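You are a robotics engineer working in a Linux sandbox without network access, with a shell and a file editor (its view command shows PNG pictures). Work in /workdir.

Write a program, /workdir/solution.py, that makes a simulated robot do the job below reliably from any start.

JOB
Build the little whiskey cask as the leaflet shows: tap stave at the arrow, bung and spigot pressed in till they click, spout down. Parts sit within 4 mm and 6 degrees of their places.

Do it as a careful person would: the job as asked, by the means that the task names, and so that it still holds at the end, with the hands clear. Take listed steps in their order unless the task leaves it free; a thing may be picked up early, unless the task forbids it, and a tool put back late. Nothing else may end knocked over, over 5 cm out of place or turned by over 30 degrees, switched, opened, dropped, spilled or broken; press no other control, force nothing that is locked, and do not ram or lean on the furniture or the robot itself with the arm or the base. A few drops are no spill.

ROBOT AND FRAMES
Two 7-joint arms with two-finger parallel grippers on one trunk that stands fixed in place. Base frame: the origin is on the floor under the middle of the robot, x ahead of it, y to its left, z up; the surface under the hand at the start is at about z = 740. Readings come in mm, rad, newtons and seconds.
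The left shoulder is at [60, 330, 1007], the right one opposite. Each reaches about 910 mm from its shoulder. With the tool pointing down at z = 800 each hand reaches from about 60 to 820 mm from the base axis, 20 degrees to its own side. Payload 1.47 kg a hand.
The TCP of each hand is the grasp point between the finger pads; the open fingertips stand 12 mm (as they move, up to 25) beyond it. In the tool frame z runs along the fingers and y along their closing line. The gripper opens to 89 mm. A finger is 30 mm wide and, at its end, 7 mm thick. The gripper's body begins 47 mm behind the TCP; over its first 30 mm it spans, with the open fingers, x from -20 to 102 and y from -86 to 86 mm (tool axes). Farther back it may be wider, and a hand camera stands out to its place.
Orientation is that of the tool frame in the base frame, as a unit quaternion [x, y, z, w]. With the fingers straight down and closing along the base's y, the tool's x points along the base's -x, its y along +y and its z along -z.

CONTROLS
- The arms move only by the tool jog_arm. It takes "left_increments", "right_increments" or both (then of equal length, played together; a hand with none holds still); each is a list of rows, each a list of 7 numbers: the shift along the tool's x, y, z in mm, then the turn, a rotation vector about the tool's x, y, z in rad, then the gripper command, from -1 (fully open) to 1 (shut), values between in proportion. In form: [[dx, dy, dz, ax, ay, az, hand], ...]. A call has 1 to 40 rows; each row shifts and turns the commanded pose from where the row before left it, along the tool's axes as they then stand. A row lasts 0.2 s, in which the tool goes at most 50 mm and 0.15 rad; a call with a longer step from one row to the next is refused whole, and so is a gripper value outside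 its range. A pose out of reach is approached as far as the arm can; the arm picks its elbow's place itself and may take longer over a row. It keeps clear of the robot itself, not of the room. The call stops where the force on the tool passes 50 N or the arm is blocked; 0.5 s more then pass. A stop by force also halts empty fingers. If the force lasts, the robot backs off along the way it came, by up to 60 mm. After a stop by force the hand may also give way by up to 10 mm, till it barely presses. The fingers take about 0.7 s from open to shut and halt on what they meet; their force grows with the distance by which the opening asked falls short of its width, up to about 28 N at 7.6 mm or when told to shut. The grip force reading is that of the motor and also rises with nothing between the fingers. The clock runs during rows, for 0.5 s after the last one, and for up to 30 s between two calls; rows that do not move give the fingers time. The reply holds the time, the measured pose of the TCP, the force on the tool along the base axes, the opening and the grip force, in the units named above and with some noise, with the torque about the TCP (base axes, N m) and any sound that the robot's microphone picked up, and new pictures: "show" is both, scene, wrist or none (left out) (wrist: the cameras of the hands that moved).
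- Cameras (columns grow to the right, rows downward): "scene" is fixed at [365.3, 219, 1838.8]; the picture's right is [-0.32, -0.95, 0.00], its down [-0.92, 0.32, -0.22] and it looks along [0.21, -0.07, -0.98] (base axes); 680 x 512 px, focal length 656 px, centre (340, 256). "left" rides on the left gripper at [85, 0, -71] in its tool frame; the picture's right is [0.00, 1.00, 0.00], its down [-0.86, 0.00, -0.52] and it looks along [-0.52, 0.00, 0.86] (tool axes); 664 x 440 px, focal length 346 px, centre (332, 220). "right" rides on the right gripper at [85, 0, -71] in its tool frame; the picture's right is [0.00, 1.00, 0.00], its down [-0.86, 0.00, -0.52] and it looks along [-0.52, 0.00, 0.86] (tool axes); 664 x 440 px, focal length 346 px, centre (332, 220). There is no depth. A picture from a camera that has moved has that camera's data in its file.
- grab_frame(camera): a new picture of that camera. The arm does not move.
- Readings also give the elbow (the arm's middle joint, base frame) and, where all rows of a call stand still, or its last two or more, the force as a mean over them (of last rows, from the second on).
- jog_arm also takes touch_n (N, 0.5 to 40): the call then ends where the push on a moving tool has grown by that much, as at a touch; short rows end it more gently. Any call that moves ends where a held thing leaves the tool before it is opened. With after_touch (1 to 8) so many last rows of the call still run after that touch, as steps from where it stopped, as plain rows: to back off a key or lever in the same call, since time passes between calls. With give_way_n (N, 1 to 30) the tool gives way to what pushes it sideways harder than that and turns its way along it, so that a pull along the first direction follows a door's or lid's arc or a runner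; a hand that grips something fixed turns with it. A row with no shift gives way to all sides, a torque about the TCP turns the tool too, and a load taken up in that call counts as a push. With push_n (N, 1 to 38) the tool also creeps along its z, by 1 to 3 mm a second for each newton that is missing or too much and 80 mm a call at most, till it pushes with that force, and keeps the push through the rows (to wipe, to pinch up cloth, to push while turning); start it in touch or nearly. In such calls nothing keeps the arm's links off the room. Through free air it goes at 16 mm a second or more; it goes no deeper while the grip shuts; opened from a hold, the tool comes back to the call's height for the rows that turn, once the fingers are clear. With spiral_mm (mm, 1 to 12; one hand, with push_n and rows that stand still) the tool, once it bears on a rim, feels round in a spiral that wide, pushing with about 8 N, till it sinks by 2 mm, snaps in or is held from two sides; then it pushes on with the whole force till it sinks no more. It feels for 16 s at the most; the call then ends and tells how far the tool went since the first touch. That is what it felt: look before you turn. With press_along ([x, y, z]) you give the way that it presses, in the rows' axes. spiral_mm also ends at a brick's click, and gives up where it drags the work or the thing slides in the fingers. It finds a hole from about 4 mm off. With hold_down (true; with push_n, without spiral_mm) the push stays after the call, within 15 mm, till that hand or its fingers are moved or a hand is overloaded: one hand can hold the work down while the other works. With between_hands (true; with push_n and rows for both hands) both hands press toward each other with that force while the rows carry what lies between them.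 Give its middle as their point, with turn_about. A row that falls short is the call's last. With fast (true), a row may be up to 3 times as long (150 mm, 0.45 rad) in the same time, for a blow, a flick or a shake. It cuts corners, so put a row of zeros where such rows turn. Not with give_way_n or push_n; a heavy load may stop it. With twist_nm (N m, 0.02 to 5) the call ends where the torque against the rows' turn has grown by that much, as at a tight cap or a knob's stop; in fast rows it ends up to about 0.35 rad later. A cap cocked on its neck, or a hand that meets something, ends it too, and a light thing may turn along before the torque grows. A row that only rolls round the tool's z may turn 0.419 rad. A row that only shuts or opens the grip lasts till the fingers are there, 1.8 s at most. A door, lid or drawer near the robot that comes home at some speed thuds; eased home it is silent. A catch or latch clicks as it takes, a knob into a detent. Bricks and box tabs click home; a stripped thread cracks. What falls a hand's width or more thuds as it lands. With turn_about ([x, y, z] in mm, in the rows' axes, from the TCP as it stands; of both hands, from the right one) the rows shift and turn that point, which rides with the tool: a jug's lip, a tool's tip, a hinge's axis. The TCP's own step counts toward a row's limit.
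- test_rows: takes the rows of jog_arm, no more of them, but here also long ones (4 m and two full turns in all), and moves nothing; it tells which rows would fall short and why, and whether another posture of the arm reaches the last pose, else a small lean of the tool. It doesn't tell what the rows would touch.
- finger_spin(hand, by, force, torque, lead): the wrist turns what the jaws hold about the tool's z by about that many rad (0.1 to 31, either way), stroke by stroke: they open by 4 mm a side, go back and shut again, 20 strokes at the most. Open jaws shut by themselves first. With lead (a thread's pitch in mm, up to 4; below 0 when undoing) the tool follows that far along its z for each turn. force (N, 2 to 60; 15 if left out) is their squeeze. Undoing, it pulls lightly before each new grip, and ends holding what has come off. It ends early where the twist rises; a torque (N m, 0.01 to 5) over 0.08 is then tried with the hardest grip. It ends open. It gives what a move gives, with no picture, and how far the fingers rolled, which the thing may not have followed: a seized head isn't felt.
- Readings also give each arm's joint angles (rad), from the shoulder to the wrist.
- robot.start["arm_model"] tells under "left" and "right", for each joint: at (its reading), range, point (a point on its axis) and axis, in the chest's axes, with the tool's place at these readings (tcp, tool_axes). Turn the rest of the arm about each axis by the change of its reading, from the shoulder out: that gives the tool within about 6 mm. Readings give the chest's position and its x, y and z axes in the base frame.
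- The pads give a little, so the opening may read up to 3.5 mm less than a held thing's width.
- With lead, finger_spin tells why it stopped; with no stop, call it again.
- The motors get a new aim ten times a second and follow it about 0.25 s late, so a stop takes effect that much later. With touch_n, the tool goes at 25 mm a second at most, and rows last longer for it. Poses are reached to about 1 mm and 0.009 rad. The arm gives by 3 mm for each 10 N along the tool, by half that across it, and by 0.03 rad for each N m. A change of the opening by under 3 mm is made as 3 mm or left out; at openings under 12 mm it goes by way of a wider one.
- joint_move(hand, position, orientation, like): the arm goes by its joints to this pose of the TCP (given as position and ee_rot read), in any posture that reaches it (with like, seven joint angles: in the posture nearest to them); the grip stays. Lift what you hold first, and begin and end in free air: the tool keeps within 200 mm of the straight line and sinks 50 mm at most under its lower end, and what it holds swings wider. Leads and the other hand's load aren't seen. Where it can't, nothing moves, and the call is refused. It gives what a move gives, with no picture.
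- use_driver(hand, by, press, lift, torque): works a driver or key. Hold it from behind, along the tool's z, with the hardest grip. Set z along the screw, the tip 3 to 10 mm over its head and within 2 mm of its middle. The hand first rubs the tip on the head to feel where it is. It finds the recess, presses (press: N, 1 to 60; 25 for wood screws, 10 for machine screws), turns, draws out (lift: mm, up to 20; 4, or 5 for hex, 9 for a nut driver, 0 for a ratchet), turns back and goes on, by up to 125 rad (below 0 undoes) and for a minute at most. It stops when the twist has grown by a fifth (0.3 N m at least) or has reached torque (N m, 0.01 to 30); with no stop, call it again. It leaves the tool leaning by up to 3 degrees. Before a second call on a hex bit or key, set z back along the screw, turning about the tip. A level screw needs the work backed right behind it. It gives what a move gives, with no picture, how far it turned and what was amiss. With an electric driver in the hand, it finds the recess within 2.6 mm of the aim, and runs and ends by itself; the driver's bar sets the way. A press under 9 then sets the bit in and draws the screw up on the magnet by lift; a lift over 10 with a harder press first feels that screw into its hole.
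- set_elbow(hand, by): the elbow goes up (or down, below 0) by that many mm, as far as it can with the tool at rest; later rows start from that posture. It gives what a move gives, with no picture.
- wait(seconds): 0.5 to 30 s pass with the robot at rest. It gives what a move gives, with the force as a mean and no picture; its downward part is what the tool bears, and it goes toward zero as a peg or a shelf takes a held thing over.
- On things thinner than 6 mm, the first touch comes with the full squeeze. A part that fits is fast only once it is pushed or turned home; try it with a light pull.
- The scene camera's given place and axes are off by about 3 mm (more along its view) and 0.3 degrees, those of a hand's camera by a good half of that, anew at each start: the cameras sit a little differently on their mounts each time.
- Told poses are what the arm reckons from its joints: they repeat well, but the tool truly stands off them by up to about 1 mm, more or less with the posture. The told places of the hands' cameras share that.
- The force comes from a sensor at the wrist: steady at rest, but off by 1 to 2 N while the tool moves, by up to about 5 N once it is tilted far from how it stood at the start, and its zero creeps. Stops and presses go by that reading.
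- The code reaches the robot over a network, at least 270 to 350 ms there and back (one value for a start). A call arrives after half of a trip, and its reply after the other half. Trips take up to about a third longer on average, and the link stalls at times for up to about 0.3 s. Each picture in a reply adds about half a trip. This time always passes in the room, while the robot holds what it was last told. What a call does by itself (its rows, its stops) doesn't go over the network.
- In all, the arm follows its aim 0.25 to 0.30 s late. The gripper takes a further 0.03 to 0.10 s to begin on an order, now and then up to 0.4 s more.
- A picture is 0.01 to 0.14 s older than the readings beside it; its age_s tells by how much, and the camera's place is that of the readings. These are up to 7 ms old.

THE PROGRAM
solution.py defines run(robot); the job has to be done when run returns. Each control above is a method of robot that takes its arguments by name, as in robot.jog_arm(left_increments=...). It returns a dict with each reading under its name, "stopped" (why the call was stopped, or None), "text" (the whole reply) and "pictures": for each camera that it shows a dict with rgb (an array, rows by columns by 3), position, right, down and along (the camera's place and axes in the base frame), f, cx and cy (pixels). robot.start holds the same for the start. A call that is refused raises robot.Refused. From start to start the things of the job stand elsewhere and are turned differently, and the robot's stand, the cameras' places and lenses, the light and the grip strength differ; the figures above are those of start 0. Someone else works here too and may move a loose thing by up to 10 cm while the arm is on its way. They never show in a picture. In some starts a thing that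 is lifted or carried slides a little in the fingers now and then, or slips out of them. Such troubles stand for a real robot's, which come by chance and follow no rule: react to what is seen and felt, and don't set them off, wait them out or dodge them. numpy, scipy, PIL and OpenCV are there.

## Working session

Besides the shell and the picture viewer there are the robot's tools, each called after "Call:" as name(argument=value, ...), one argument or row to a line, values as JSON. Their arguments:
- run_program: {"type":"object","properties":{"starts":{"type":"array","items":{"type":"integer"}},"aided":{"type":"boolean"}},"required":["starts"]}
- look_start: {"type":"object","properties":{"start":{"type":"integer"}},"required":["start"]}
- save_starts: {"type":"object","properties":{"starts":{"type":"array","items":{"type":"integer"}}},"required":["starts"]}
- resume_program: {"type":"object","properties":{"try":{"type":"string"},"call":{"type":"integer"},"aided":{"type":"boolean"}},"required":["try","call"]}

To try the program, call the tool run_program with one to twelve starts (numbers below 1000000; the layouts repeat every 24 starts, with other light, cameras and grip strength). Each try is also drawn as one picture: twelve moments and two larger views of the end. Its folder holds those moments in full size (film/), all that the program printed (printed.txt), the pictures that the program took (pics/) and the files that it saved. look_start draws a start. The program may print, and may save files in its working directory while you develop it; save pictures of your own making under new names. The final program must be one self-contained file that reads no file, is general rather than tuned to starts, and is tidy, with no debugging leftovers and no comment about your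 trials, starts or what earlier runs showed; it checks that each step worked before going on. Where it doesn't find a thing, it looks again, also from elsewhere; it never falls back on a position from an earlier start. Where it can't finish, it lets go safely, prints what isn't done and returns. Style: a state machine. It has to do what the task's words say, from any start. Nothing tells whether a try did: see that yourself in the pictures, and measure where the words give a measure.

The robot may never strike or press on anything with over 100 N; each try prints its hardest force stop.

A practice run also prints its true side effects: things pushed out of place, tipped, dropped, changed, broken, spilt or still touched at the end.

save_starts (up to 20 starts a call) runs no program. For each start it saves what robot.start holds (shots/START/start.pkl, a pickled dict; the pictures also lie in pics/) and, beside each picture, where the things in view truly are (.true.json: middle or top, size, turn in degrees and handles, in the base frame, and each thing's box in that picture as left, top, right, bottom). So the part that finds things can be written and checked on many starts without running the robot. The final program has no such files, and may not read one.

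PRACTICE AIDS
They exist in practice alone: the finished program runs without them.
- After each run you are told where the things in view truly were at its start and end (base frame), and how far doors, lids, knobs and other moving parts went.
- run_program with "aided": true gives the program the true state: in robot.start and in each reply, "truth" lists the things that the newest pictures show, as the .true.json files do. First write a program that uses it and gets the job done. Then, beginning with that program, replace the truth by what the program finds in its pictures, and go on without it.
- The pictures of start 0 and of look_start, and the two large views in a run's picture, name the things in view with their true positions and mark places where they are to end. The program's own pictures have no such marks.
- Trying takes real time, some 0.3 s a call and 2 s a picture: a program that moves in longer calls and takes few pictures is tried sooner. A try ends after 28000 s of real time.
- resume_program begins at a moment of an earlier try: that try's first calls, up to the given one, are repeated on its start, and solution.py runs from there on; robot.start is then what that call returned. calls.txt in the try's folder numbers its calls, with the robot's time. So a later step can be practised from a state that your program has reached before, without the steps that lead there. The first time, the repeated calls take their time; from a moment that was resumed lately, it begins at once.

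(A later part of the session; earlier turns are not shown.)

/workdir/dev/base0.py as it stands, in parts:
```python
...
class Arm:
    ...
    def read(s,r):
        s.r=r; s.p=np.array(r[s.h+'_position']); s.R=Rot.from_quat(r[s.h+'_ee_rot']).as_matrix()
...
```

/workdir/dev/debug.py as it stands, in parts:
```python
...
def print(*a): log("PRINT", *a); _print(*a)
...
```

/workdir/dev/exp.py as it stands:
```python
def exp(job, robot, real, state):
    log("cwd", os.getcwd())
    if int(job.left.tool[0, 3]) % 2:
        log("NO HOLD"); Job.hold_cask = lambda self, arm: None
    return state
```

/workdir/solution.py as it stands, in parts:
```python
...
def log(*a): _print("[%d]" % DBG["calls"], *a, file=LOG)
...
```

```bash
cd /workdir; cat src/70_bench.py; cat dev/debug.py
```

```text
# ---------------------------------------------------------------- what is known of the bench

# Camera places and the points that they look at, to see all of the bench from two sides at least.
SURVEY = {"right": [((400, -250), (440, -210)), ((580, -280), (600, -230)), ((720, -200), (770, -180)),
                    ((620, -40), (660, -60)), ((430, -50), (460, -80))],
          "left": [((390, 170), (440, 190)), ((570, 130), (590, 170)), ((740, 180), (770, 200)),
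                   ((770, 450), (800, 430)), ((570, 490), (590, 430)), ((390, 460), (450, 410))]}
BENCH_LOW, BENCH_HIGH = np.array([240, -460, TABLE]), np.array([1020, 680, TABLE])
PARTS = {"head": 1, "iron hoop": 1, "copper hoop": 1, "brass hoop": 1, "spigot": 1, "bung": 1, "oak stave": 8}

# The leaflet's steps, and each part's place in the stand's frame.
STEPS = ["tap stave"] + ["oak stave"] * 7 + ["iron hoop", "copper hoop", "brass hoop", "head", "bung", "spigot"]
IRON_STEP, HEAD_STEP, BUNG_STEP, SPIGOT_STEP = 8, 11, 12, 13
PLACES = [turn(2, (k - 2) * np.pi / 4) @ pose((0, APOTHEM + 9.1, GROOVE_FLOOR + 62.5)) for k in range(8)]
PLACES += [pose((GROOVE_FLOOR + height) * Z) for height in (69.3, 89.8, 111, 117, 145.3)] + [pose((62.6, 0, 67.2), HALF_TURN)]
STAVE_TOPS, HEAD_TOP = GROOVE_FLOOR + 125, 28.3
CASK = Shape(*(apply(place, stave_rings()) for place in PLACES[:8]))
NEARBY = (1, 1, 1, 0.015, 0.015, 0.015)
GLARE = 0.55  # the share of a known thing's colour that glare may wash out


def sheet(rings, spacing=12.0):
    return surface_points(Shape(rings, spacing=1e3).quads, spacing)


class Bench:
    """The things on the bench, and the looking that keeps that knowledge fresh."""

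    def __init__(self, robot):
        reading = dict(robot.start)
        self.left, self.right = Arm(robot, "left", reading), Arm(robot, "right", reading)
        self.left.other, self.right.other = self.right, self.left
        self.fixed = {}  # stand, rack, holder and leaflet by name
        self.loose = []
        self.built = {}  # the parts of the cask by their steps
        # Until the bench has been seen, all the room that things could take up is out of bounds.
        self.bounds = sheet([block((200, 1100), (-650, 750), [TABLE])[0], block((200, 1100), (-650, 750), [885])[0]])
        self.bounds = np.r_[self.bounds, sheet([block((780, 1100), (-650, 750), [TABLE])[0], block((930, 1100), (-650, 750), [1010])[0]])]
        self.side = 0.0  # how far to the right the job's things reach
        self.strays = np.zeros((0, 3))  # oak that no stave accounts for

    @property
    def things(self):
        return [*self.fixed.values(), *self.loose, *self.built.values()]

    @property
    def stand(self):
        return self.fixed["stand"].pose

    def place(self, step):
        return self.stand @ PLACES[step]

    def misplaced(self, step, thing):
        """How far a part is from a step's place, in mm and rad."""
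        place = self.place(step)
        if thing.kind.round:
            place = pose(place[:3, 3], frame(place[:3, 2], thing.pose[:3, 0]))
        return np.array(apart(thing.pose, place))

    def all_of(self, name):
        return [thing for thing in self.loose if name in (thing.kind.name, thing.kind.family)]

    def room(self, arm, without=(), extra=(), alone=False, bounded=True):
        """What the arm has to keep clear of: things, bounds, the trunk and, unless alone, the other arm."""
        points, things = [self.bounds[:len(self.bounds) * bounded], self.strays], [*self.things, *extra]
        centres, radii = grid([-20], [0], np.arange(700, 1150, 80)), np.full(6, 150)
        if not alone:
            other = arm.other
            points.append(apply(other.tool, surface_points(box_quads(other.boxes()), 7)))
            things += [other.load] if other.held else []
            more = other.chain.balls(other.q)
            centres, radii = np.r_[centres, more[0]], np.r_[radii, more[1] + 10]
        return Room([thing for thing in things if thing not in without], np.concatenate(points), (centres, radii))

    def screens(self, *shown):
        """The surfaces that may hide those things: all others, and what the hands hold."""
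        return quads_of([thing for thing in self.things if thing not in shown] + [arm.load for arm in (self.left, self.right) if arm.held])

    # ------------------------------------------------------------ getting about

    def park(self, arm):
        """Out of the other arm's way, high over its own side of the bench."""
        if abs(arm.tool[1, 3]) < 380 or arm.tool[2, 3] < 980:
            room = self.room(arm)
            q, _ = arm.posture(room, pose((420, 430 * np.sign(arm.chain.shoulder[1]), 1030), frame(0.3 * X - Z, X)), near=0)
            if q is not None:
                arm.travel(room, q)

    def go(self, arm, q, onward=()):
        """To a posture; the other arm makes way for that and for the onward tool poses."""
        postures = [q]
        for t in [step for a, b in zip([arm.chain.tool(q), *onward], onward) for step in line(a, b)]:
            postures += [posture for posture in [arm.chain.follow(postures[-1], t)] if posture is not None]
        if arm.crowded(postures + list(np.linspace(arm.q, q, 6)[1:])):
            self.park(arm.other)
        arm.travel(self.room(arm), q)

    def look(self, arm, target, eyes, without=()):
        """A view of the target from the handiest of the eyes, or None where there is none."""
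        room = self.room(arm)
        q = arm.viewpoint(room, self.room(arm, without, alone=True, bounded=False), np.asarray(target, float), eyes)
        if q is None:
            return None
        arm.travel(room, q)
        if not arm.held and arm.width < WIDE - 4:
            arm.grip(WIDE)
        return arm.snap()

    def side_view(self, arm, thing, away_from=()):
        """A close view of a thing from a side that differs from those of the given eyes."""
        eyes = []
        for angle, (rise, distance) in itertools.product(np.arange(8) * np.pi / 4, ((1.15, 215), (0.85, 230), (1.05, 290))):
            way = np.cos(rise) * heading(angle) + np.sin(rise) * Z
            likeness = max((way @ unit(eye - thing.middle) for eye in away_from), default=0)
            eyes.append((thing.middle + way * distance, 8 * max(0, likeness - 0.7) + (distance - 215) / 100))
        return self.look(arm, thing.middle, eyes, [thing])

    # ------------------------------------------------------------ surveying

    def sweep(self, arm, shift):
        self.park(arm.other)
        views = []
        for place, aim in SURVEY[arm.side]:
            eye = np.r_[np.add(place, shift), 1110]
            inward = unit((arm.chain.shoulder - eye) * (1, 1, 0))
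            views.append(self.look(arm, np.r_[aim, TABLE], [(eye + inward * by, by / 30) for by in (0, 25, 50, 90)], self.things))
        return [v for v in views if v]

    def search(self, name, views, most=1, least=0.5, height=135):
        """Only the hoops and the head are looked for as far right as the neighbouring kit."""
        low = BENCH_LOW if KINDS[name].family in ("hoop", "head") else np.maximum(BENCH_LOW, (0, -250, 0))
        return find(KINDS[name], views, low, BENCH_HIGH + height * Z, self.things, most, least)

    def forget_moved(self, views):
        """Drops from its lists what the views no longer show in its place."""
        if "stand" in self.fixed:
            stand = self.fixed["stand"]
            seen = refined(stand.kind, stand.pose, views, self.screens(stand))
            if seen.score < 0.3:
                seen = self.find_stand(views) or seen
            if seen.score > 0.2 and np.dot(apart(seen.pose, stand.pose), (1, 60)) > 2.5:
                self.move_stand(seen.pose)
        self.fixed = {name: thing for name, thing in self.fixed.items() if name == "stand" or self.recheck(thing, views)}
        self.loose = [thing for thing in self.loose if self.recheck(thing, views, 0.5)]
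        for step in sorted(self.built, reverse=True):
            if step < BUNG_STEP and not self.recheck(self.built[step], views, 0.3):
                del self.built[step]
            elif step >= IRON_STEP:
                break  # what went in before is held fast by this part

    def find_stand(self, views):
        """The stand, turned so that its x axis points to the arrow's yellow label; or None."""
        label = grid((72, 78, 84), (-13, 13), [11])
        for stand in find(KINDS["stand"], views, BENCH_LOW, BENCH_HIGH + 45 * Z, (), 2, 0.22):
            screens = quads_of(self.loose)
            shares = [colour_share(LABEL, apply(stand.pose @ quarter, label), views, screens) for quarter in QUARTERS]
            if np.argmax(shares) == 0 and shares[0] > 0.2:
                return stand
        return None

    def find_fixed(self, views):
        stand = None if "stand" in self.fixed else self.find_stand(views)
        self.fixed.update({"stand": stand} if stand else {})
        for name, height in (("rack", 10), ("holder", 8), ("leaflet", 135)):
            if name not in self.fixed:
                self.fixed.update({name: thing for thing in self.search(name, views, least=0.22, height=height)})

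    def find_loose(self, views):
        """Looks for the parts that are neither built in nor known; gives the names of those still missing."""
        missing, tall = [], 135 + 55 * bool(self.built)
        for name, count in PARTS.items():
            kind = KINDS[name]
            count -= sum(thing.kind is kind or thing.kind.family == kind.family == "stave" for thing in self.things)
            if count > 0:
                least, height = (0.5, tall) if kind.family == "stave" else (0.38, tall if self.built else 60)
                found = self.search(name, views, count, least, height)
                self.loose += found
                missing += [name] * (count - len(found))
        if not any(thing.kind.name == "tap stave" for thing in self.things):
            self.tell_tap_stave(views)
        hull = Hull(KINDS["oak stave"], views, BENCH_LOW, BENCH_HIGH + tall * Z, self.things) if "oak stave" in missing else None
        self.strays = np.zeros((0, 3)) if hull is None else hull.solid_points()
        return missing

    def search_cask(self, names, views):
        """Looks closely all round the cask for parts that lie on, in or against it."""
        middle, views = self.stand[:3, 3] + 70 * Z, list(views)
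        for arm, angles in ((self.right, (-2.7, -1.6, -0.7)), (self.left, (2.7, 1.6, 0.7))):
            self.park(arm.other)
            for angle in angles:
                eyes = [(middle + 270 * (np.cos(rise) * heading(angle + by) + np.sin(rise) * Z), rise + abs(by))
                        for rise in (0.75, 1.0, 1.2) for by in (0, 0.4 * np.sign(angle))]
                views += [v for v in [self.look(arm, middle, eyes, self.things)] if v]
        for name in names:
            self.loose += find(KINDS[name], views, middle - (135, 135, 70), middle + (135, 135, 135), self.things, 1, 0.45, True)

    def tell_tap_stave(self, views):
        """The tap stave is the one with brass where the boss would be."""
        shares = []
        for stave in self.all_of("stave"):
            points = apply(stave.pose @ BOSS, ring(8.8, 0.5, 10))
            facing = [v for v in views if unit(apply(inv(stave.pose @ BOSS), v.eye))[2] > 0.2]
            uv = [v.project(points[~v.hidden(points, self.screens(stave))]) for v in facing]
            seen = sum(sample(v.open, u).sum() for v, u in zip(facing, uv))
            brass = sum(sample(v.open - v.misfit(BOSS_BRASS), u).sum() for v, u in zip(facing, uv))
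            shares.append((brass / (seen + 3), stave))
        share, stave = max(shares, key=lambda pair: pair[0], default=(0, None))
        if share > 0.3:
            stave.kind = KINDS["tap stave"]

    def set_bounds(self):
        """The wall behind the leaflet, the leaflet's props, and the neighbouring kit to the right of the parts."""
        leaflet = self.fixed["leaflet"].pose
        foot, wall = leaflet[0, 3] - 100, leaflet[0, 3] + 105
        side = self.side = min(self.side, *(thing.dots[:, 1].min() - 32 for thing in self.things))
        self.bounds = np.concatenate([
            apply(leaflet, sheet([block((-94, 96), (-210, 210), [0])[0], block((55, 60), (-210, 210), [260])[0]], 7)),
            grid([wall], np.arange(-650, 750, 12), np.arange(TABLE, 1350, 12)),
            sheet(block((500, wall), (side - 350, side), (TABLE, 862))),
            sheet([block((foot, wall), (side - 450, side - 60), [TABLE])[0], block((foot + 150, wall), (side - 450, side - 60), [1005])[0]])])

    def set_up_camera(self, arm, views):
        """Calibrates the hand's camera on the stand, seen with the hand turned three ways; gives the stand's pose."""
        self.park(arm.other)
        stand, room = self.fixed["stand"], self.room(arm)
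        out = (stand.pose[:3, 3] - arm.chain.shoulder) * (1, 1, 0)
        middle = stand.pose[:3, 3] - unit(out) * max(0, norm(out) - 650)
        views = list(views)
        for angle in (-1.6, 0, 1.6):
            for height in (150, 190, 230):
                q, _ = arm.posture(room, pose(middle + height * Z, frame(-Z, heading(bearing(out) + angle))))
                if q is not None and room.whole(arm.chain, q, WIDE, None) > 15:
                    arm.travel(room, q)
                    views.append(arm.snap())
                    break
        t, arm.mount, _ = calibrate(STAND, stand.pose, views, arm.mount, self.screens(stand), tool=inv(arm.camera))
        return t

    # ------------------------------------------------------------ keeping track

    def refit(self, thing, views, least=0.45):
        """Moves a thing to where the views show it, if they bear it out nearby; the last view has to agree."""
        screens = self.screens(thing)
        new = (settled if thing in self.loose else refined)(thing.kind, thing.pose, views, screens, tint=GLARE)
        shown = views[-1].shown_edges(thing.kind.shape, new.pose, screens)
        agreed = views[-1].agreement(thing.kind.shape, new.pose, shown) + 5 > 0.7 * least * shown[1].sum()
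        if new.score > least and agreed:
            thing.pose, thing.score = new.pose, new.score
        return new.score > least and agreed

    def recheck(self, thing, views, least=0.22):
        """Whether the views leave a thing where it was; its pose follows what they show of a small shift."""
        screens, core = self.screens(thing), thing.core
        shown = sum(sample(v.open, v.project(core[~v.hidden(core, screens)])).sum() for v in views) / len(core)
        if shown < 0.9:
            return True
        new = refined(thing.kind, thing.pose, views, screens, np.minimum(NEARBY, thing.kind.slack).tolist(), tint=GLARE / 2)
        if new.score > max(0.45, 0.8 * thing.score) and thing not in self.built.values():
            thing.pose = new.pose
        return new.score > least

    def move_stand(self, t):
        motion = t @ inv(self.stand)
        for thing in (self.fixed["stand"], *self.built.values()):
            thing.pose = motion @ thing.pose

    def watch(self, arm):
        """Has the arm's camera watch the stand from its own side, and follows the stand if that has shifted."""
        stand, sign, posted = self.fixed["stand"], np.sign(arm.chain.shoulder[1]), arm.post is not None
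        eyes = [(stand.pose[:3, 3] + heading(sign * angle) * out + 0.58 * out * Z, abs(angle - 1.95) + (out - 345) / 60)
                for angle in (1.95, 1.7, 2.2, 1.45) for out in (345, 420)]
        view = arm.snap() if posted else self.look(arm, stand.pose[:3, 3] + (-45, -20 * sign, 120), eyes, self.things)
        if view is None:
            raise Trouble(f"the {arm.side} camera has no place to watch from")
        screens = self.screens(stand)
        seen = refined(stand.kind, stand.pose, [view], screens)
        if seen.score < 0.2:
            raise Trouble("the stand isn't where it was")
        if np.dot(apart(seen.pose, stand.pose), (1, 60)) > (1.5 if posted else 5):
            self.move_stand(seen.pose)
        if not posted:
            arm.post = calibrate(STAND, stand.pose, [view], arm.mount, screens, PINNED)[1]

    def check_load(self, arm, views):
        """Measures how the held thing sits between the fingers."""
        arm.check_hold()
        kind, tool = arm.held.kind, arm.tool
        screens, pads = quads_of(self.things), pose(Z * (fingertip(arm.width) - 12))
        best = refined(kind, arm.load.pose, views, screens, IN_HAND, tool[:3, :3], GLARE)
        for angle, slide in itertools.product((0, 0.1, -0.1, 0.22, -0.22, 0.4, -0.4), (0, 5, 11, 18)):
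            if best.score < 0.62 and (angle or slide) and slide < kind.size / 5:
                t = shifted(tool @ pads @ turn(1, angle) @ inv(pads) @ arm.held.pose, -slide * Z)
                thing = refined(kind, t, views, screens, IN_HAND, tool[:3, :3], GLARE)
                best = thing if thing.score > best.score + 0.03 else best
        if best.score < 0.38:
            raise Trouble(f"the {kind.name} can't be made out in the hand")
        arm.held = Thing(kind, inv(tool) @ best.pose, best.score)


# ---- development hooks (not part of the final program)
import os, pickle, sys, time, traceback
np.set_printoptions(precision=2, suppress=True, linewidth=200)
LOG = open("log.txt", "w", buffering=1)
DBG = dict(calls=0, n=0, job=None, t0=time.time())
CONF = eval(open("/workdir/dev/conf.txt").read())
import builtins; _print = builtins.print
def log(*a): _print("[%d]" % DBG["calls"], *a, file=LOG)
def deg(step): return (np.array(step) * [1, 1, 1, 57.3, 57.3, 57.3]).round(1)
def overlay(tag, views, things):
    ims = []
    for v in views[-4:]:
        im = cv2.resize((255 * (v.rgb[..., ::-1] / 255.) ** .7).astype(np.uint8), None, fx=2, fy=2, interpolation=cv2.INTER_CUBIC)
        for n, th in enumerate(things):
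            k, w = v.shown_edges(th.kind.shape, th.pose)
            for p in (v.project(apply(th.pose, th.kind.shape.points[k])) + .5) * 2 - .5:
                cv2.circle(im, tuple(np.round(p).astype(int).tolist()), 1, [(0, 255, 0), (255, 0, 255), (255, 255, 0)][n % 3], -1)
        u = np.clip(v.project(things[0].middle) * 2 - 280, 0, v.size * 2 - 560).astype(int)
        ims.append(im[u[1]:u[1] + 560, u[0]:u[0] + 560])
    name = "d%03d_%s.jpg" % (DBG["calls"], tag.replace(" ", "_"))
    cv2.imwrite(name, np.hstack(ims))
def wrap(cls, name):
    def deco(f):
        old = getattr(cls, name)
        setattr(cls, name, lambda self, *a, **k: f(old, self, *a, **k))
    return deco
@wrap(View, "__init__")
def _(old, self, picture, *a, **k):
    old(self, picture, *a, **k); self.rgb = picture["rgb"]
@wrap(Arm, "snap")
def _(old, self):
    DBG["calls"] += 1; v = old(self); v.call = DBG["calls"]
    pickle.dump(dict(lens=(v.f, *(v.centre + 0.5)), told=v.told, pose=v.pose, tool=self.tool, width=self.width, screens=v.screens, side=self.side,
                     held=self.held and (self.held.kind.name, self.held.pose), png=cv2.imencode(".png", v.rgb)[1]), open("v%03d.pkl" % DBG["calls"], "wb"))
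    return v
def terr(thing):
    T = [t for t in DBG.get("truth", []) if thing.kind.family in t["name"].split()]
    if not T: return ""
    t = min(T, key=lambda t: norm(thing.middle - t["centre"]))
    return "ERR %s" % (thing.middle - t["centre"]).round(1)
class Spy:
    def __init__(self, robot): self.r = robot
    def __getattr__(self, n): return getattr(self.r, n)
    def grab_frame(self, **k):
        r = self.r.grab_frame(**k)
        if "truth" in r: DBG["truth"] = r["truth"] + [t for t in DBG.get("new", []) if not any(u["name"] == t["name"] and norm(np.subtract(u["centre"], t["centre"])) < 15 for u in r["truth"])]; DBG["new"] = r["truth"]
        return r
@wrap(Arm, "call")
def _(old, self, control, **k):
    r = old(self, control, **k)
    DBG["calls"] += 1
    extra = ["%s=%s" % (k, r[k]) for k in r if k.startswith(("heard", "the ", "stops so"))]
    log("  ", self.side[0], control[:4], len(k.get(self.side + "_increments", [])), "T" if "touch_n" in k else "", self.tool[:3, 3].round(1), "w", self.width, "F", self.force, "t", r["t"],
        *(["STOP", "touch" if "as much as was asked" in r["stopped"] else r["stopped"].split("): ")[-1][:60]] if r["stopped"] else []), *extra)
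    return r
@wrap(Arm, "feel")
def _(old, self, *a, **k):
    left = old(self, *a, **k); log("feel left %.1f" % left); return left
@wrap(Bench, "refit")
def _(old, self, thing, views, *a, **k):
    before = thing.pose; ok = old(self, thing, views, *a, **k)
    log("refit", thing.kind.name, ok, "%.2f" % thing.score, thing.middle.round(1), "tilt %.1f" % np.degrees(thing.tilt), deg(offset(before, thing.pose)), terr(thing))
    if len(views) < 5: overlay("refit", views, [thing])
    return ok
@wrap(Bench, "check_load")
def _(old, self, arm, views):
    before = arm.held.pose
    try: old(self, arm, views)
    finally:
        log("load %.2f" % arm.held.score, deg(offset(before, arm.held.pose)), terr(arm.load)); overlay("load", views, [arm.load])
@wrap(Bench, "set_up_camera")
def _(old, self, arm, views):
    t = old(self, arm, views); log("camera", arm.side, deg(offset(SAME, arm.mount) * [1, 1, 1, 10, 10, 10]), "told", deg(offset(CAMERA, arm.camera)), "stand", t[:3, 3], np.degrees(bearing(t[:3, 0]))); return t
@wrap(Bench, "find_loose")
def _(old, self, views):
    m = old(self, views); log("missing", m, "strays", len(self.strays))
    for t in self.things: log("  ", t.kind.name, "%.2f" % t.score, t.middle.round(), "tilt %.0f" % np.degrees(t.tilt))
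    return m
@wrap(Bench, "recheck")
def _(old, self, thing, views, *a):
    before = thing.pose; ok = old(self, thing, views, *a)
    if not ok or np.dot(apart(before, thing.pose), (1, 60)) > 1.5:
        log("recheck", thing.kind.name, ok, thing.middle.round(), deg(offset(before, thing.pose)))
        if not ok: overlay("recheck", views, [thing])
    return ok
@wrap(Bench, "move_stand")
def _(old, self, t):
    log("stand moved", deg(offset(self.stand, t))); old(self, t)
@wrap(Job, "sighted")
def _(old, self, shape, t, views, *a, **k):
    m = old(self, shape, t, views, *a, **k); log("sighted", m is not SAME, deg(offset(t, m @ t))); return m
@wrap(Job, "confirm")
def _(old, self, step, thing, *a, **k):
    ok = False
    try: r = old(self, step, thing, *a, **k); ok = True; return r
    finally: log("CONFIRM", step, "ok" if ok else "BAD", terr(Thing(thing.kind, self.place(step))), "stand", terr(self.fixed["stand"]))
def describe(job):
    a, th = job.action, job.thing
    s = "%s %s %s tilt %.0f cost %.1f " % (job.hand.side, th.kind.name, th.middle.round(), np.degrees(th.tilt), a.cost)
    if isinstance(a, Grasp): return s + "final %d width %.1f open %.1f at %s way %s down %.0f" % (a.final, a.width, a.opening, a.pose[:3, 3].round(1), a.pose[:3, 2], np.degrees(np.arccos(-a.poses[0][2, 2])))
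    return s + "SLIDE %s %s" % ("push" if a.pushed else "drag", deg(offset(th.pose, a.goal)))
@wrap(Job, "take")
def _(old, self): log("TAKE", describe(self)); return old(self)
@wrap(Job, "slide")
def _(old, self): log("TAKE", describe(self)); return old(self)
def print(*a): log("PRINT", *a); _print(*a)
KEEP = ("bounds", "side", "strays", "surveys", "calibrated", "moves", "troubles", "bung_home")
def dump(job, state):
    pack = lambda t: (t.kind.name, t.pose, t.score)
    d = {k: getattr(job, k) for k in KEEP}; d["bounds"] = None; d["hand"] = job.hand.side; d["final"] = getattr(job.action, "final", None); d["reading"] = {k: v for k, v in job.left.reading.items() if k not in ("pictures", "truth", "heard")}
    arms = {a.side: (a.camera, a.mount, a.post, a.aim, a.opening, a.held and pack(a.held), a.held_width) for a in (job.left, job.right)}
    pickle.dump((state, DBG["calls"], d, arms, [pack(t) for t in job.fixed.values()], [pack(t) for t in job.loose], {k: pack(t) for k, t in job.built.items()}), open("state%04d.pkl" % DBG["calls"], "wb"))
def restore(job, name):
    state, DBG["calls"], d, arms, fixed, loose, built = pickle.load(open(name, "rb"))
    un = lambda p: Thing(KINDS[p[0]], p[1], p[2])
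    job.left.reading.update(d.pop("reading")); job.hand = getattr(job, d.pop("hand")); job.action = Grasp(SAME, 0, 0, d.pop("final"))
    job.__dict__.update(d); job.fixed = {p[0]: un(p) for p in fixed}; job.loose = [un(p) for p in loose]; job.built = {k: un(p) for k, p in built.items()}
    job.set_bounds()
    for a in (job.left, job.right):
        a.camera, a.mount, a.post, a.aim, a.opening, held, a.held_width = arms[a.side]; a.held = held and un(held)
    return state
def run(robot):
    start = robot.start
    if start["t"] < 0.1: CONF["resume"] = None
    if isinstance(CONF.get("resume"), list):
        files = ["/workdir/runs/%s/state%04d.pkl" % r for r in CONF["resume"]]
        CONF["resume"] = min(files, key=lambda f: abs(pickle.load(open(f, "rb"))[2]["reading"]["t"] - start["t"]))
        log("RESUME", CONF["resume"], start["t"])
    real = dict(start)
    if CONF.get("resume"):
        robot.start = start = {**pickle.load(open(CONF["resume"], "rb"))[2]["reading"], "pictures": {s: dict(position=np.zeros(3), along=Z, right=X) for s in ("left", "right")}}
    job, state = Job(Spy(robot)), "survey"
    if CONF.get("resume"): state = restore(job, CONF["resume"]); state = CONF.get("state", state)
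    steps = 0
    try:
        if CONF.get("exp"):
            exec(open("/workdir/dev/exp.py").read(), globals()); state = exp(job, robot, real, state) or "done"
        while state != "done" and steps < CONF.get("steps", 9999) and state != CONF.get("until") and len(job.built) < CONF.get("built", 99) and job.troubles < CONF.get("troubles", 99):
            if state not in ("approach", "take", "slide") and job.calibrated: dump(job, state)
            log("STATE", state, "built", len(job.built), "real %.0f" % (time.time() - DBG["t0"]))
            state = job.step(state); steps += 1
        dump(job, state)
    except Exception:
        log(traceback.format_exc()); _print(traceback.format_exc()[-500:])
    log("END", state, "built", len(job.built), "real %.0f" % (time.time() - DBG["t0"]))
    _print("END", state, "built", len(job.built), "calls", DBG["calls"])
```

```bash
cd /workdir; grep -n -i "spigot\|BOSS" src/10_shapes.py src/30_find.py src/60_grasp.py src/20_view.py; grep -n "def calibrate" -A42 src/20_view.py; cat tmp/st.py; cat tmp/cal.py
```

```text
src/10_shapes.py:86:BOSS = pose((0, 11.5, -19.3), frame(Y, Z))  # the face of the tap stave's boss, z pointing out of it
src/10_shapes.py:88:TAP_STAVE = Shape(stave_rings(), apply(BOSS, lathe([(11, -5), (11, 0), (6.8, 0), (4.9, -2)], 16)), spacing=4)
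src/10_shapes.py:100:# The bung about its shoulder, cap up; the spigot about the root of its shank, which points along x.
src/10_shapes.py:102:SPIGOT = Shape(rounded((-27, 0), (-7.8, 7.8), (-7.6, 7.6), 2), rounded((-26.3, -4.5), (-3, 3), (14, 21.5), 2),
src/30_find.py:12:BOSS_BRASS = ((-0.1, 0.3), (0.4, 9), ANY)
src/30_find.py:131:    Kind("spigot", SPIGOT, Shape(block((-27, 0), (-7.3, 7.3), (-7.2, 7.2)), block((0, 17), (-3.6, 3.6), (-3.6, 3.6)),
src/60_grasp.py:91:def spigot_grasps():
src/60_grasp.py:107:              "head": head_grasps, "bung": bung_grasps, "spigot": spigot_grasps}
src/60_grasp.py:346:    ways = ring(1, 0, 12) @ about(2, bearing(thing.pose[:3, 0 if thing.kind.family == "spigot" else 2])).T
217:def calibrate(shape, t, views, mount, screens, slack=FLAT, tool=None):
218-    """Finds how a hand's camera sits on its mount from views of one thing; gives the thing's pose, the mount and their merit.
219-
220-    With tool, the pose of the tool in the told camera's frame, the open fingers then serve as a second mark.
221-    """
222-    prior = np.diag(1 / np.square(np.r_[slack, [2.0] * 3, [0.004] * 3, [0.15] * 3, [0.01] * 3]))
223-    first, fingers, trust = t, np.eye(4), 2 / len(views)
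224-    if tool is not None:
225-        fits = [calibrate(shape, t, views, shifted(mount, by), screens, slack) for by in [np.zeros(3), *ring(3.5, 0, 4)]]
226-        t, mount, _ = max(fits, key=lambda found: found[2])
227-        t, mount, _ = calibrate(shape, t, views, mount, screens, slack)
228-        fingers = seen_fingers(views[-2:], tool)
229-    for reach in (5, 3, 2, 1.5, 1.2, 1) if tool is None else (1.5, 1.2, 1, 1):
230-        parts = []
231-        for v in views:
232-            v.pose = v.told @ mount
233-            marks = [(shape, t, v.shown_edges(shape, t, screens))]
234-            if tool is not None:
235-                k, weights = v.shown_edges(FINGERS, v.told @ tool @ fingers, bare=True)
236-                marks.append((FINGERS, v.told @ tool @ fingers, (k, trust * weights * (FINGERS.points[k, 2] > -24))))
237-            for mark, at, shown in marks:
238-                if len(shown[0]):
239-                    slope, miss, weights = v.pulls(mark, at, shown, reach)
240-                    lever = slope[:, 3:] + np.cross(at[:3, 3] - v.eye, slope[:, :3])
241-                    by_mount = -np.c_[slope[:, :3], lever] @ np.kron(np.eye(2), v.told[:3, :3])
242-                    by_fingers = slope @ np.kron(np.eye(2), at[:3, :3]) * (mark is FINGERS)
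243-                    slope = slope * (mark is shape)
244-                    own = slope[:, :3] @ v.doubt(t[:3, 3]) * (len(views) > 1)
245-                    parts.append((np.c_[slope, by_mount, by_fingers], miss, weights, own))
246-        if parts:
247-            step = best_step(parts, prior, np.r_[offset(t, first), offset(mount, SAME), offset(fingers, SAME)], reach)
248-            t, mount, fingers = nudged(t, step[:6]), nudged(mount, step[6:12]), nudged(fingers, step[12:])
249-    for v in views:
250-        v.pose = v.told @ mount
251-    return t, mount, sum(v.agreement(shape, t, v.shown_edges(shape, t, screens)) for v in views)
252-
253-
"""load a dumped state into a dry job"""
from dry import *
def state(run,n):
    r=Fake();j=Job(r);r.job=j;r.state=None
    st,_,d,arms,fixed,loose,built=pickle.load(open('/workdir/runs/%s/state%04d.pkl'%(run,n),'rb'));un=lambda p:Thing(KINDS[p[0]],p[1],p[2])
    j.left.reading.update(d.pop("reading")); j.hand=getattr(j,d.pop("hand")); j.action=Grasp(SAME,0,0,d.pop("final"))
    j.__dict__.update(d); j.bung_home=d.get("bung_home",12 in built); j.fixed={p[0]:un(p) for p in fixed}; j.loose=[un(p) for p in loose]; j.built={k:un(p) for k,p in built.items()}
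    j.set_bounds()
    for a in (j.left,j.right):
        a.camera,a.mount,a.post,a.aim,a.opening,held,a.held_width=arms[a.side][:7]; a.held=held and un(held)
    return j,st
def view(run,n):
    d=pickle.load(open('/workdir/runs/%s/v%03d.pkl'%(run,n),'rb'));t=d['told'];rgb=cv2.imdecode(d['png'],1)
    c=d.get('lens') or LENS(run,d['side'])
    v=View(dict(position=t[:3,3],along=t[:3,2],right=t[:3,0],rgb=rgb,f=c[0],cx=c[1],cy=c[2]),inv(t)@d['pose'],[d['screens']]);v.rgb=rgb;v.d=d
    return v
def LENS(run,side):
    import json
    for f in sorted(glob.glob('/workdir/runs/%s/pics/*%s*.json'%(run,side))):
        c=json.load(open(f));return c['f'],c['cx'],c['cy']
def views(run,a,b):
    ns=sorted(int(os.path.basename(f)[1:-4]) for f in glob.glob('/workdir/runs/%s/v*.pkl'%run));return [view(run,n) for n in ns if a<=n<=b]
def states(run): return sorted(int(os.path.basename(f)[5:-4]) for f in glob.glob('/workdir/runs/%s/state*.pkl'%run))
from st import *
import _all
old=_all.seen_fingers
def sf(vs,tool):
    f=old(vs,tool);sc('stand',vs0,vs[-1].pose,None);print('fing',(tool@f@inv(tool))[:3,3].round(1),end=' ');return f
def sc(tag,vs,_,t):
    print((offset(SAME,inv(vs[-1].told)@vs[-1].pose)*[1,1,1,573,573,573]).round(1),end=' ')
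_all.seen_fingers=sf
for run in sys.argv[1:]:
  j,_=state(run,states(run)[0]);V=views(run,0,states(run)[0]);st=j.fixed['stand'];scr=j.screens(st)
  for arm in(j.left,j.right):
    vs0=vs=[v for v in V if v.d['side']==arm.side];tool=inv(arm.camera);t0=time.time();print(run[-3:],arm.side[0],end=' ')
    t,m=calibrate(STAND,st.pose,vs,SAME,scr,tool=tool)
    a=[(v.agreement(STAND,t,sh),sh[1].sum()) for v in vs[-3:] for sh in [v.shown_edges(STAND,t,scr)]];v=vs[-1];f=v.told@tool;sh=v.shown_edges(FINGERS,f,bare=True)
    sc('',vs,0,0);print('%.2f/%.2f'%(np.sum(a,0)[0]/np.sum(a,0)[1],v.agreement(FINGERS,f,sh)/sh[1].sum()),t[:2,3].round(1),'%.0fs'%(time.time()-t0),flush=True)
```

```bash
cd /workdir; cat tmp/dry.py; cat tmp/lg.sh tmp/sm.sh
```

```text
"""kinematic dry run of the state machine with perfect perception"""
from lib import *
import _all, os, traceback
class Fake:
    Refused=ValueError
    def __init__(s):
        s.start=pickle.load(open('/workdir/shots/0/start.pkl','rb')); s.n=0
    def out(s,a,stopped=None): s.n+=1; return dict(text='',stopped=stopped)
    def jog_arm(s,**k):
        a=s.job.left if 'left_increments' in k else s.job.right;t=a.aim;q=a.q
        for r in k[a.side+'_increments']:
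            assert norm(np.array(r[:3]))<=50 and norm(np.array(r[3:6]))<=0.15
            b=t@pose(r[:3],Rotation.from_rotvec(r[3:6]).as_matrix())
            for u in line(t,b,15):
                q2=a.chain.follow(q,u)
                if q2 is None: put(a,q);return s.out(a,'unreachable')
                q=q2
            t=b;w=(1-r[6])*WIDE/2
        put(a,q,t);a.reading[a.side+'_width']=w if w>1 else (a.held_width if a.held else getattr(s.job.action,'width',0) if s.state=='take' else 0)
        if s.state in('press_bung','set_spigot') and len(k[a.side+'_increments'])==1 and abs(norm(np.array(k[a.side+'_increments'][0][:3]))-2)<1e-3: return dict(heard='snap',stopped=None)
        if s.state=='slide' and s.job.action.pushed: return s.out(a)
        if 'touch_n' in k and w<1 and not a.held: a.reading[a.side+'_position']=t[:3,3]-9*unit(t[:3,:3]@np.array(r[:3]));return s.out(a,'touch')
        if 'touch_n' in k and s.state=='slide': a.reading[a.side+'_position']=t[:3,3]+7*Z;return s.out(a,'touch')
        if 'push_n' in k and s.state!='slide': return dict(heard='snap',stopped=None)
        return s.out(a)
    def joint_move(s,hand,position,orientation,like):
        a=getattr(s.job,hand);put(a,np.array(like));return s.out(a)
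def put(a,q,t=None):
    t=a.chain.tool(q) if t is None else t;a.reading.update({a.side+'_joint angles':q,a.side+'_position':t[:3,3],a.side+'_ee_rot':Rotation.from_matrix(t[:3,:3]).as_quat()})
class V: 
    def __init__(s,a): s.eye=(a.tool@CAMERA)[:3,3]
Arm.snap=lambda s:V(s)
def refit(s,th,*a,**k):
    if s.left.robot.state=='slide' or s.left.robot.state=='set_down':
        drop=-s.room(s.left,[th],alone=True,bounded=False).buried(th.skin).max();th.pose=shifted(th.pose,-max(drop,0)*Z)
    if s.left.robot.state in('set_bung','press_bung','set_spigot'):
        k=[k for k,t in s.built.items() if t is th]
        if k: th.pose=s.place(k[0])
    return True
if not os.environ.get('SEE'):
    Bench.refit=refit;Bench.recheck=lambda *a,**k:True;Bench.check_load=lambda *a:None;Job.sighted=lambda *a,**k:SAME
    _all.refined=lambda kind,t,*a,**k:Thing(kind,t,1.0);_all.calibrate=lambda *a,**k:(None,SAME)
SPIGOT_SEAT=pose((6.7,24.8,34.6))
def make(lay):
    r=Fake();j=Job(r);r.job=j;r.state=None
    f=sorted(glob.glob('/workdir/tmp/dump/%d.pkl'%lay))
    if f:
        state,_,d,arms,fixed,loose,built=pickle.load(open(f[0],'rb'));un=lambda p:Thing(KINDS[p[0]],p[1],p[2])
        j.fixed={p[0]:un(p) for p in fixed};j.loose=[un(p) for p in loose];j.strays=d['strays']
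    else:
        mount,K=pickle.load(open('k%d.pkl'%lay,'rb'))
        for n,t in K:
            if n in('stand','rack','holder'): j.fixed[n]=Thing(KINDS[n],t)
            elif n=='bung':
                if abs(t[2,2])<.95: t=pose(t[:3,3],frame(t[:3,2],np.cross(Z,t[:3,2])))
                j.loose.append(Thing(KINDS[n],t))
        s=tr(lay,'brass spigot')[0];sp=pose(np.r_[s['centre'][:2],774.6],about(2,rad(s['yaw']+90)))@pose((4.8,0,0))
        j.loose.append(Thing(KINDS['spigot'],sp));j.fixed['holder']=Thing(KINDS['holder'],sp@inv(SPIGOT_SEAT))
        j.fixed['leaflet']=Thing(KINDS['leaflet'],pickle.load(open('lf%d.pkl'%lay,'rb')))
        for n,tn in(('head','cask head'),('iron hoop',)*2,('copper hoop',)*2,('brass hoop',)*2): j.loose.append(Thing(KINDS[n],pose(np.r_[tr(lay,tn)[0]['centre'][:2],740])))
        T=tr(lay,'oak stave')+tr(lay,'tap stave');F=pickle.load(open('s%d.pkl'%lay,'rb'))
        for x in T:
            f=min(F,key=lambda f:norm(f[:3,3]-x['centre']))
            if norm(f[:3,3]-x['centre'])<5: j.loose.append(Thing(KINDS[x['name']],f))
    j.set_bounds();j.calibrated=True
    for a in(j.left,j.right):
        put(a,a.chain.postures(pose((420,430*np.sign(a.chain.shoulder[1]),1030),frame(.3*X-Z,X)))[0][0]);a.aim=a.tool
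    return j
def skip(j,upto):
    for k in range(upto):
        if k not in j.built:
            j.built[k]=Thing(KINDS[STEPS[k]],j.place(k))
            for t in j.all_of(STEPS[k])[:1]: j.loose.remove(t)
def dry(lay,first=0,last=14):
    j=make(lay);skip(j,first);s='%2d'%lay;t0=time.time();state='choose';bad=0
    while state not in('done','inspect') and (len(j.built)<last or state=='press_bung'):
        j.left.robot.state=state
        if state=='choose' and not j.all_of(STEPS[j.due]): skip(j,j.due+1);s+=' -';state=j.onward();continue
        if state in('take','slide'):
            a=j.action;s+=' %s%s%s%.1f'%('R' if j.hand is j.right else '',j.thing.kind.family[:2] if j.thing.kind.family!='stave' else '',('P' if a.pushed else 'D') if state=='slide' else '!' if a.final else '~',a.cost)
        try: state=getattr(j,state)()
        except Trouble as e:
            s+=' [%s: %s %s]'%(state,e,[(t.middle.round().tolist(),round(np.degrees(t.tilt))) for t in j.all_of(STEPS[j.due or 0])] if state=='choose' else '');bad+=1
            pickle.dump((j.fixed and [(t.kind.name,t.pose) for t in j.things]),open('stuck%d.pkl'%lay,'wb'))
            for a in(j.left,j.right): a.held=None;a.trail=[];put(a,a.chain.postures(pose((420,430*np.sign(a.chain.shoulder[1]),1030),frame(.3*X-Z,X)))[0][0]);a.aim=a.tool;a.post=None
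            if state=='press_bung': j.bung_home=True
            else: skip(j,j.due+1)
            state=j.onward()
        except Exception: print(traceback.format_exc()[-900:]);break
        if state=='give_up': s+=' GIVE UP';break
    print(s,'%.0fs %d calls'%(time.time()-t0,j.left.robot.n),flush=True);return j
if __name__=='__main__':
    for lay in map(int,sys.argv[3:]): dry(lay,int(sys.argv[1]),int(sys.argv[2]))
# lg.sh RUN FROM TO [all]
f=/workdir/runs/$1/log.txt
awk -v a=$2 -v b=$3 -v all=$4 '{n=substr($1,2,length($1)-2)+0} n>=a && n<=b && (all!="" || $0 !~ /^\[[0-9]*\]    [lr] j/ || $0 ~ /STOP [^t]/) && $0 !~ /STATE (approach|take|choose)/' $f | sed 's/  */ /g; s/\[ /[/g; s/ \]/]/g' | cut -c1-${W:-170}
# sm.sh RUN... : short story of runs
for r in "$@"; do echo "== $r"; python3 - /workdir/runs/$r/log.txt <<'P'
import re,sys,os
out=[]
for l in open(sys.argv[1]):
    l=re.sub(r' +',' ',l.rstrip()).replace('[ ','[').replace(' ]',']'); l=re.sub(r'\.([] ])',r'\1',l)
    m=re.match(r'\[(\d+)\] (\w+) ?(.*)',l)
    if not m:
        if 'Error' in l or 'solution.py' in l: out.append('\n'+l)
        continue
    n,k,t=m.groups()
    if k=='TAKE':
        g=re.match(r'(\w)\w+ (.*?) \[(\d+) (-?\d+) (\d+)\] tilt (\d+) cost (\S+) (.*)',t)
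        out.append(' %s:%s%s(%s,%s%s c%s)'%(n,g[1].upper(),{'oak stave':'','tap stave':'tap'}.get(g[2],g[2].split()[0]),g[3],g[4],' t'+g[6] if int(g[6])>5 else '',g[7].split('.')[0])+('S' if 'SLIDE' in t else '' if 'final 1' in t else '~'))
    elif k=='CONFIRM': out.append(' =>'+(t if os.environ.get('E') else ' '.join(t.split()[:2]).replace(' ok',''))+('\n' if os.environ.get('E') else ''))
    elif k in('PRINT','END','NO') or t.startswith("['") and k=='missing': out.append('\n  [%s] %s\n'%(n,t[:110] if k=='PRINT' else k+' '+t[:80]))
    elif k=='stand' and t.startswith('moved') and int(n)>45: out.append(' [%s stand %s]'%(n,t))
print(re.sub(r'\n+','\n',''.join(out)).strip())
P
done
```

```bash
cd /workdir; sed -n 98,111p src/10_shapes.py; sed -n 88,108p src/60_grasp.py; grep -n "STATE set_spigot" runs/023_start349/log.txt | head -3; python3 - <<'P'
import re
L=open('/workdir/runs/023_start349/log.txt').read().split('\n')
i=[k for k,l in enumerate(L) if 'STATE set_spigot' in l][0]
for l in L[i+8:i+75]:
    print(re.sub(r' +',' ',l).replace('[ ','[')[:110])
P
```

```text
HEAD = Shape(lathe([(40, 0), (41, 8), (52.4, 8), (52.4, 14), (15.9, 14), (15.9, 28.3), (8.6, 28.3), (7.8, 26.5), (7.8, 0), (40, 0)]),
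             spacing=4)
# The bung about its shoulder, cap up; the spigot about the root of its shank, which points along x.
BUNG = Shape(lathe([(5.9, -14), (7.6, -10), (7.6, 0), (11.7, 0), (11.7, 13.2), (9, 15)], 16), spacing=2.5)
SPIGOT = Shape(rounded((-27, 0), (-7.8, 7.8), (-7.6, 7.6), 2), rounded((-26.3, -4.5), (-3, 3), (14, 21.5), 2),
               apply(turn(1, np.pi / 2), lathe([(4.4, 0), (4.4, 15.5), (3.2, 17.4)], 12)),
               lathe([(2.5, 7.6), (2.5, 14)], 10) - 15.4 * X, lathe([(4.3, -23), (4.3, -7.6)], 10) - 21.4 * X, spacing=2.5)
LEAFLET = Shape([block((-96, -95), (-210, 210), [4])[0], block((54, 55), (-210, 210), [262])[0]], spacing=10)
# The ends of the open fingers in the tool's frame: a pad and a plate on each side.
FINGERS = Shape(*(block((-half, half), span, (-27, tip - 1)) + block((1 - half, half - 1), span, [tip])
                  for half, inner, outer, tip in ((14.5, 44.35, 46.55, 11.15), (15.5, 46.55, 51.7, 11.7))
                  for span in ((inner, outer), (-outer, -inner))), spacing=2.5)


    return spun(grasps, 24)


def spigot_grasps():
    """By the sides of its body, clear of the shank, to set it in; else by its sides or its ends."""
    grasps = []
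    for lean, back in itertools.product(rad([0, 8, 16, 24, 32]), (0, 6, 12)):
        corner = np.array([-3 - back - 31.2 * np.cos(lean), 0, -6.4])
        grasps += leaning(corner, X, lean, 15.6, back / 10 + lean, True)
    for lean in rad(np.arange(0, 360, 22.5)):
        ways = np.sin(lean) * X - np.cos(lean) * Z, np.sin(lean) * Y - np.cos(lean) * Z
        grasps += pinch(-13.5 * X + 6 * ways[0], Y, ways[0], 15.6, 1.5)
        grasps += pinch(-4.8 * X + 6 * ways[1], X, ways[1], 44.4, 2.5)
    return grasps


@functools.cache
def grasps_of(kind, aside=0.0):
    makers = {"stave": lambda: stave_grasps(aside), "hoop": lambda: hoop_grasps(kind.box[1, 0]),
              "head": head_grasps, "bung": bung_grasps, "spigot": spigot_grasps}
    return makers[kind.family]()
1225:[1005] STATE set_spigot built 13 real 1938
1276:[1051] STATE set_spigot built 13 real 2156
1397:[1155] STATE set_spigot built 13 real 2500
[1015] load 0.65 [1.4 0.1 -0.8 0.2 1.3 0.2] ERR [0.1 -0.4 0.6]
[1015] sighted True [-0.4 0.1 0.1 -0. -0. 0. ]
[1016] l jog_ 1 [498.5 10.3 829.7] w 16.0 F [-0.9 -0.2 -1.5] t 1780.9 stops so far=1, the hardest at 50 N
[1017] l jog_ 1 [498.4 10.2 829.8] w 16.0 F [-1. -0.4 -1.3] t 1782.0 stops so far=1, the hardest at 50 N
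[1018] l jog_ 1 [498.1 10. 830.2] w 16.0 F [-0.6 0.4 -1.6] t 1783.1 stops so far=1, the hardest at 50 N
[1019] l jog_ 1 [499.3 10.4 830.2] w 16.0 F [-0.6 -0.3 -1.1] t 1784.2 stops so far=1, the hardest at 50 N
[1020] l jog_ 11 T [506.1 8.9 831.1] w 16.0 F [-1.1 -0.3 -0.3] t 1786.3 STOP touch stops so far=1, the hardest
[1020] feel left 14.2
[1021] l jog_ 2 [498.7 10.8 830.8] w 16.0 F [-0.8 -0.3 -1.3] t 1787.5 stops so far=1, the hardest at 50 N
[1022] l jog_ 1 [499.5 10.2 830.5] w 16.0 F [-0.5 -0.3 -1.9] t 1788.6 stops so far=1, the hardest at 50 N
[1023] l jog_ 1 [499.4 10.3 830.6] w 16.0 F [-0.6 -0.2 -1.6] t 1789.7 stops so far=1, the hardest at 50 N
[1024] l jog_ 11 T [519. 9.2 831.3] w 16.0 F [-2.8 0.2 -1.2] t 1792.9 stops so far=1, the hardest at 50 N
[1024] feel left 1.3
[1025] r jog_ 1 [504.4 -209.2 951.7] w 0.0 F [0. -0.1 -0.6] t 1795.0 stops so far=1, the hardest at 50 N
[1026] r join 0 [606.5 4.6 978.1] w 0.0 F [-0.3 -0.1 -0.4] t 1800.3 stops so far=1, the hardest at 50 N
[1027] r jog_ 3 [606. 4.5 958.3] w 0.0 F [0.3 0.4 -0.6] t 1801.7 stops so far=1, the hardest at 50 N
[1028] r jog_ 13 T [606. 4.5 949.8] w 0.0 F [-0.5 -0.6 0.2] t 1804.4 STOP touch stops so far=1, the hardest at
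[1028] feel left 10.1
[1029] r jog_ 4 [606.8 4.9 949.7] w 0.0 F [-3.4 -2.2 11.7] t 1806.1 stops so far=1, the hardest at 50 N
[1030] r jog_ 4 [607.3 5.2 949.7] w 0.0 F [-5.6 -3. 22.1] t 1807.7 stops so far=1, the hardest at 50 N
[1031] r jog_ 4 [608.2 5.5 949.6] w 0.0 F [-7.3 -5. 31.6] t 1809.4 stops so far=1, the hardest at 50 N
[1032] l jog_ 1 [519.7 9.2 831.9] w 16.0 F [-2. 0.7 -0.9] t 1810.6 stops so far=1, the hardest at 50 N
[1033] l jog_ 1 [520. 9. 831.8] w 16.0 F [-7.2 1.8 1.4] t 1811.7 stops so far=1, the hardest at 50 N
[1034] l jog_ 1 [520.2 8.9 831.9] w 16.0 F [-9.2 2.7 1.6] t 1812.8 stops so far=1, the hardest at 50 N
[1035] l jog_ 1 [520.4 8.6 832.1] w 16.0 F [-13.4 3.7 2.9] t 1813.9 stops so far=1, the hardest at 50 N
[1036] l jog_ 1 [520.7 8.4 832. ] w 16.0 F [-19.1 4.7 6.2] t 1815.0 stops so far=1, the hardest at 50 N
[1037] l jog_ 1 [520.8 8.2 832.1] w 16.0 F [-20.3 5.4 5.9] t 1816.0 stops so far=1, the hardest at 50 N
[1038] l jog_ 1 [521.1 7.9 832.1] w 16.0 F [-26.4 6.8 9.5] t 1817.2 stops so far=1, the hardest at 50 N
[1039] l jog_ 1 [521.4 7.7 832.1] w 16.0 F [-28.7 6.9 10.2] t 1818.3 stops so far=1, the hardest at 50 N
[1040] l jog_ 1 [522.6 7.4 831.7] w 16.0 F [-29.7 7.1 9.1] t 1819.4 stops so far=1, the hardest at 50 N
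[1041] l jog_ 1 [524.5 7.3 831.5] w 16.0 F [-29. 6.6 7.8] t 1820.5 stops so far=1, the hardest at 50 N
[1042] l jog_ 1 [524.9 7. 831.4] w 16.0 F [-32. 7.8 9.9] t 1821.7 stops so far=1, the hardest at 50 N
[1043] l jog_ 1 [525.1 6.8 831.2] w 16.0 F [-34.3 7.9 9.7] t 1822.8 stops so far=1, the hardest at 50 N
[1044] l jog_ 1 [525.4 6.5 831.2] w 16.0 F [-38.6 9.3 11.4] t 1823.9 stops so far=1, the hardest at 50 N
[1045] l jog_ 1 [525.6 6.1 831.4] w 16.0 F [-41. 9.9 12.5] t 1825.0 stops so far=1, the hardest at 50 N
[1046] l jog_ 1 [525.9 5.8 831.5] w 16.0 F [-45.7 11.5 14.4] t 1826.1 stops so far=1, the hardest at 50 N
[1047] l jog_ 1 [524.7 6.4 831. ] w 16.0 F [-11.1 -0.4 0.6] t 1827.1 stops so far=1, the hardest at 50 N
[1048] l jog_ 1 [524.4 7.2 831.2] w 16.0 F [-4.2 -1.6 -1.9] t 1828.2 stops so far=1, the hardest at 50 N
[1049] l jog_ 1 [524.1 7.8 831.4] w 16.0 F [-1.8 -2.8 -2.5] t 1829.3 stops so far=1, the hardest at 50 N
[1049] PRINT set_spigot: the spigot doesn't click
[1049] STATE recover built 13 real 2134
[1050] l jog_ 10 [474.3 12.3 854.4] w 16.0 F [-0.5 -0.1 -1.2] t 1832.6 stops so far=1, the hardest at 50 N
[1051] r jog_ 3 [604.6 3.1 950.5] w 0.0 F [-0.1 0.2 -0.3] t 1834.1 stops so far=1, the hardest at 50 N
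[1051] STATE set_spigot built 13 real 2156
[1052] r jog_ 12 [419.2 -429.7 1022.3] w 0.0 F [0.5 0.4 -0.5] t 1837.5 stops so far=1, the hardest at 50 N
[1053] l jog_ 1 [476.5 12.4 854.5] w 16.0 F [-0.7 0.1 -1.1] t 1838.6 stops so far=1, the hardest at 50 N
[1054] r join 0 [504.5 -208.5 951.5] w 0.0 F [-0.2 -0.3 -1.1] t 1841.3 stops so far=1, the hardest at 50 N
[1055] r jog_ 1 [504.4 -209.3 951.6] w 89.0 F [-0.3 0.1 -0.4] t 1843.1 stops so far=1, the hardest at 50 N
[1058] load 0.70 [2. 0.1 -1.3 0.7 -0.9 -0.6] ERR [1.4 0.5 0.2]
[1058] sighted True [-0.8 0.3 -0.2 -0. -0. -0. ]
[1059] l jog_ 4 [501.5 10.6 829.1] w 16.0 F [-0.6 -0.2 -1.1] t 1846.9 stops so far=1, the hardest at 50 N
[1060] l jog_ 1 [501.1 10.6 829.2] w 16.0 F [-0.4 -0.2 -1.3] t 1848.0 stops so far=1, the hardest at 50 N
[1061] l jog_ 1 [501.1 10.7 829.1] w 16.0 F [-0.5 -0.2 -1.2] t 1849.1 stops so far=1, the hardest at 50 N
[1063] load 0.66 [0. 0. -0. -0.3 -0.3 -0.2] ERR [1.3 -0.2 -0.2]
[1063] sighted True [-0.8 0.4 0.4 0. -0. -0. ]
[1064] l jog_ 1 [500.8 10.2 830.5] w 16.0 F [-0.7 -0.6 -1.1] t 1851.5 stops so far=1, the hardest at 50 N
[1065] l jog_ 1 [500.8 10.2 830.3] w 16.0 F [-0.7 -0.2 -1. ] t 1852.6 stops so far=1, the hardest at 50 N
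[1066] l jog_ 1 [501.6 9.7 830.4] w 16.0 F [-0.5 -0.2 -1.2] t 1853.7 stops so far=1, the hardest at 50 N
[1067] l jog_ 1 [501.5 9.8 830.3] w 16.0 F [-0.8 -0.2 -1.1] t 1854.7 stops so far=1, the hardest at 50 N
[1068] l jog_ 1 [502.2 10.6 830.1] w 16.0 F [-0.9 -0.3 -1. ] t 1855.9 stops so far=1, the hardest at 50 N
[1069] l jog_ 11 T [522.2 9.5 830.7] w 16.0 F [-0.9 0. -0.4] t 1859.0 stops so far=1, the hardest at 50 N
[1069] feel left 0.5
[1070] r jog_ 1 [504.4 -209.3 951.6] w 0.0 F [-0.3 0.2 -0.5] t 1860.7 stops so far=1, the hardest at 50 N
[1071] r join 0 [504.4 -210.7 1102.3] w 0.0 F [-0.3 -0.1 -0.4] t 1864.8 stops so far=1, the hardest at 50 N
[1072] r join 0 [606.2 4.8 978.2] w 0.0 F [0.4 0. -0.7] t 1867.2 stops so far=1, the hardest at 50 N
[1073] r jog_ 3 [605.9 3.6 958.1] w 0.0 F [0.2 -0.1 -0.5] t 1868.7 stops so far=1, the hardest at 50 N
[1074] r jog_ 1 [606.2 4.9 958.2] w 0.0 F [0.2 0.1 -0.7] t 1869.8 stops so far=1, the hardest at 50 N
```

```bash
cd /workdir/tmp; sed -i 's/t,m=calibrate/t,m,_=calibrate/' cal.py; SEE=1 timeout 500 python3 cal.py 023_start352 023_start336 2>&1 | tail -8
```

```text
352 l [ 0.8 -1.   1.  -2.   1.4 -1.8] fing [-1.  -0.8  0.7] [ 2.1 -0.3  0.1 -0.9 -1.1 -2.6] 0.72/0.56 [567.  64.] 3s
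352 r [ 4.4 -0.3 -1.3 -2.3 -1.   1.7] fing [-0.2 -1.  -0.7] [ 4.6  0.7 -0.9 -0.5 -1.3  1.4] 0.66/0.53 [566.7  66.7] 3s
336 l [-0.9 -1.2 -1.1 -1.1  0.1 -0.4] fing [-0.5 -1.7  0. ] [-0.4  0.5 -1.1  1.6 -0.5 -0.4] 0.69/0.56 [520.8 124.8] 3s
336 r [ 0.2  1.2 -1.2 -1.9  0.7  1.8] fing [ 0.3 -0.2 -0.7] [-0.1  1.3 -0.5 -1.4  1.1  1.9] 0.74/0.59 [521.2 125.5] 2s
```

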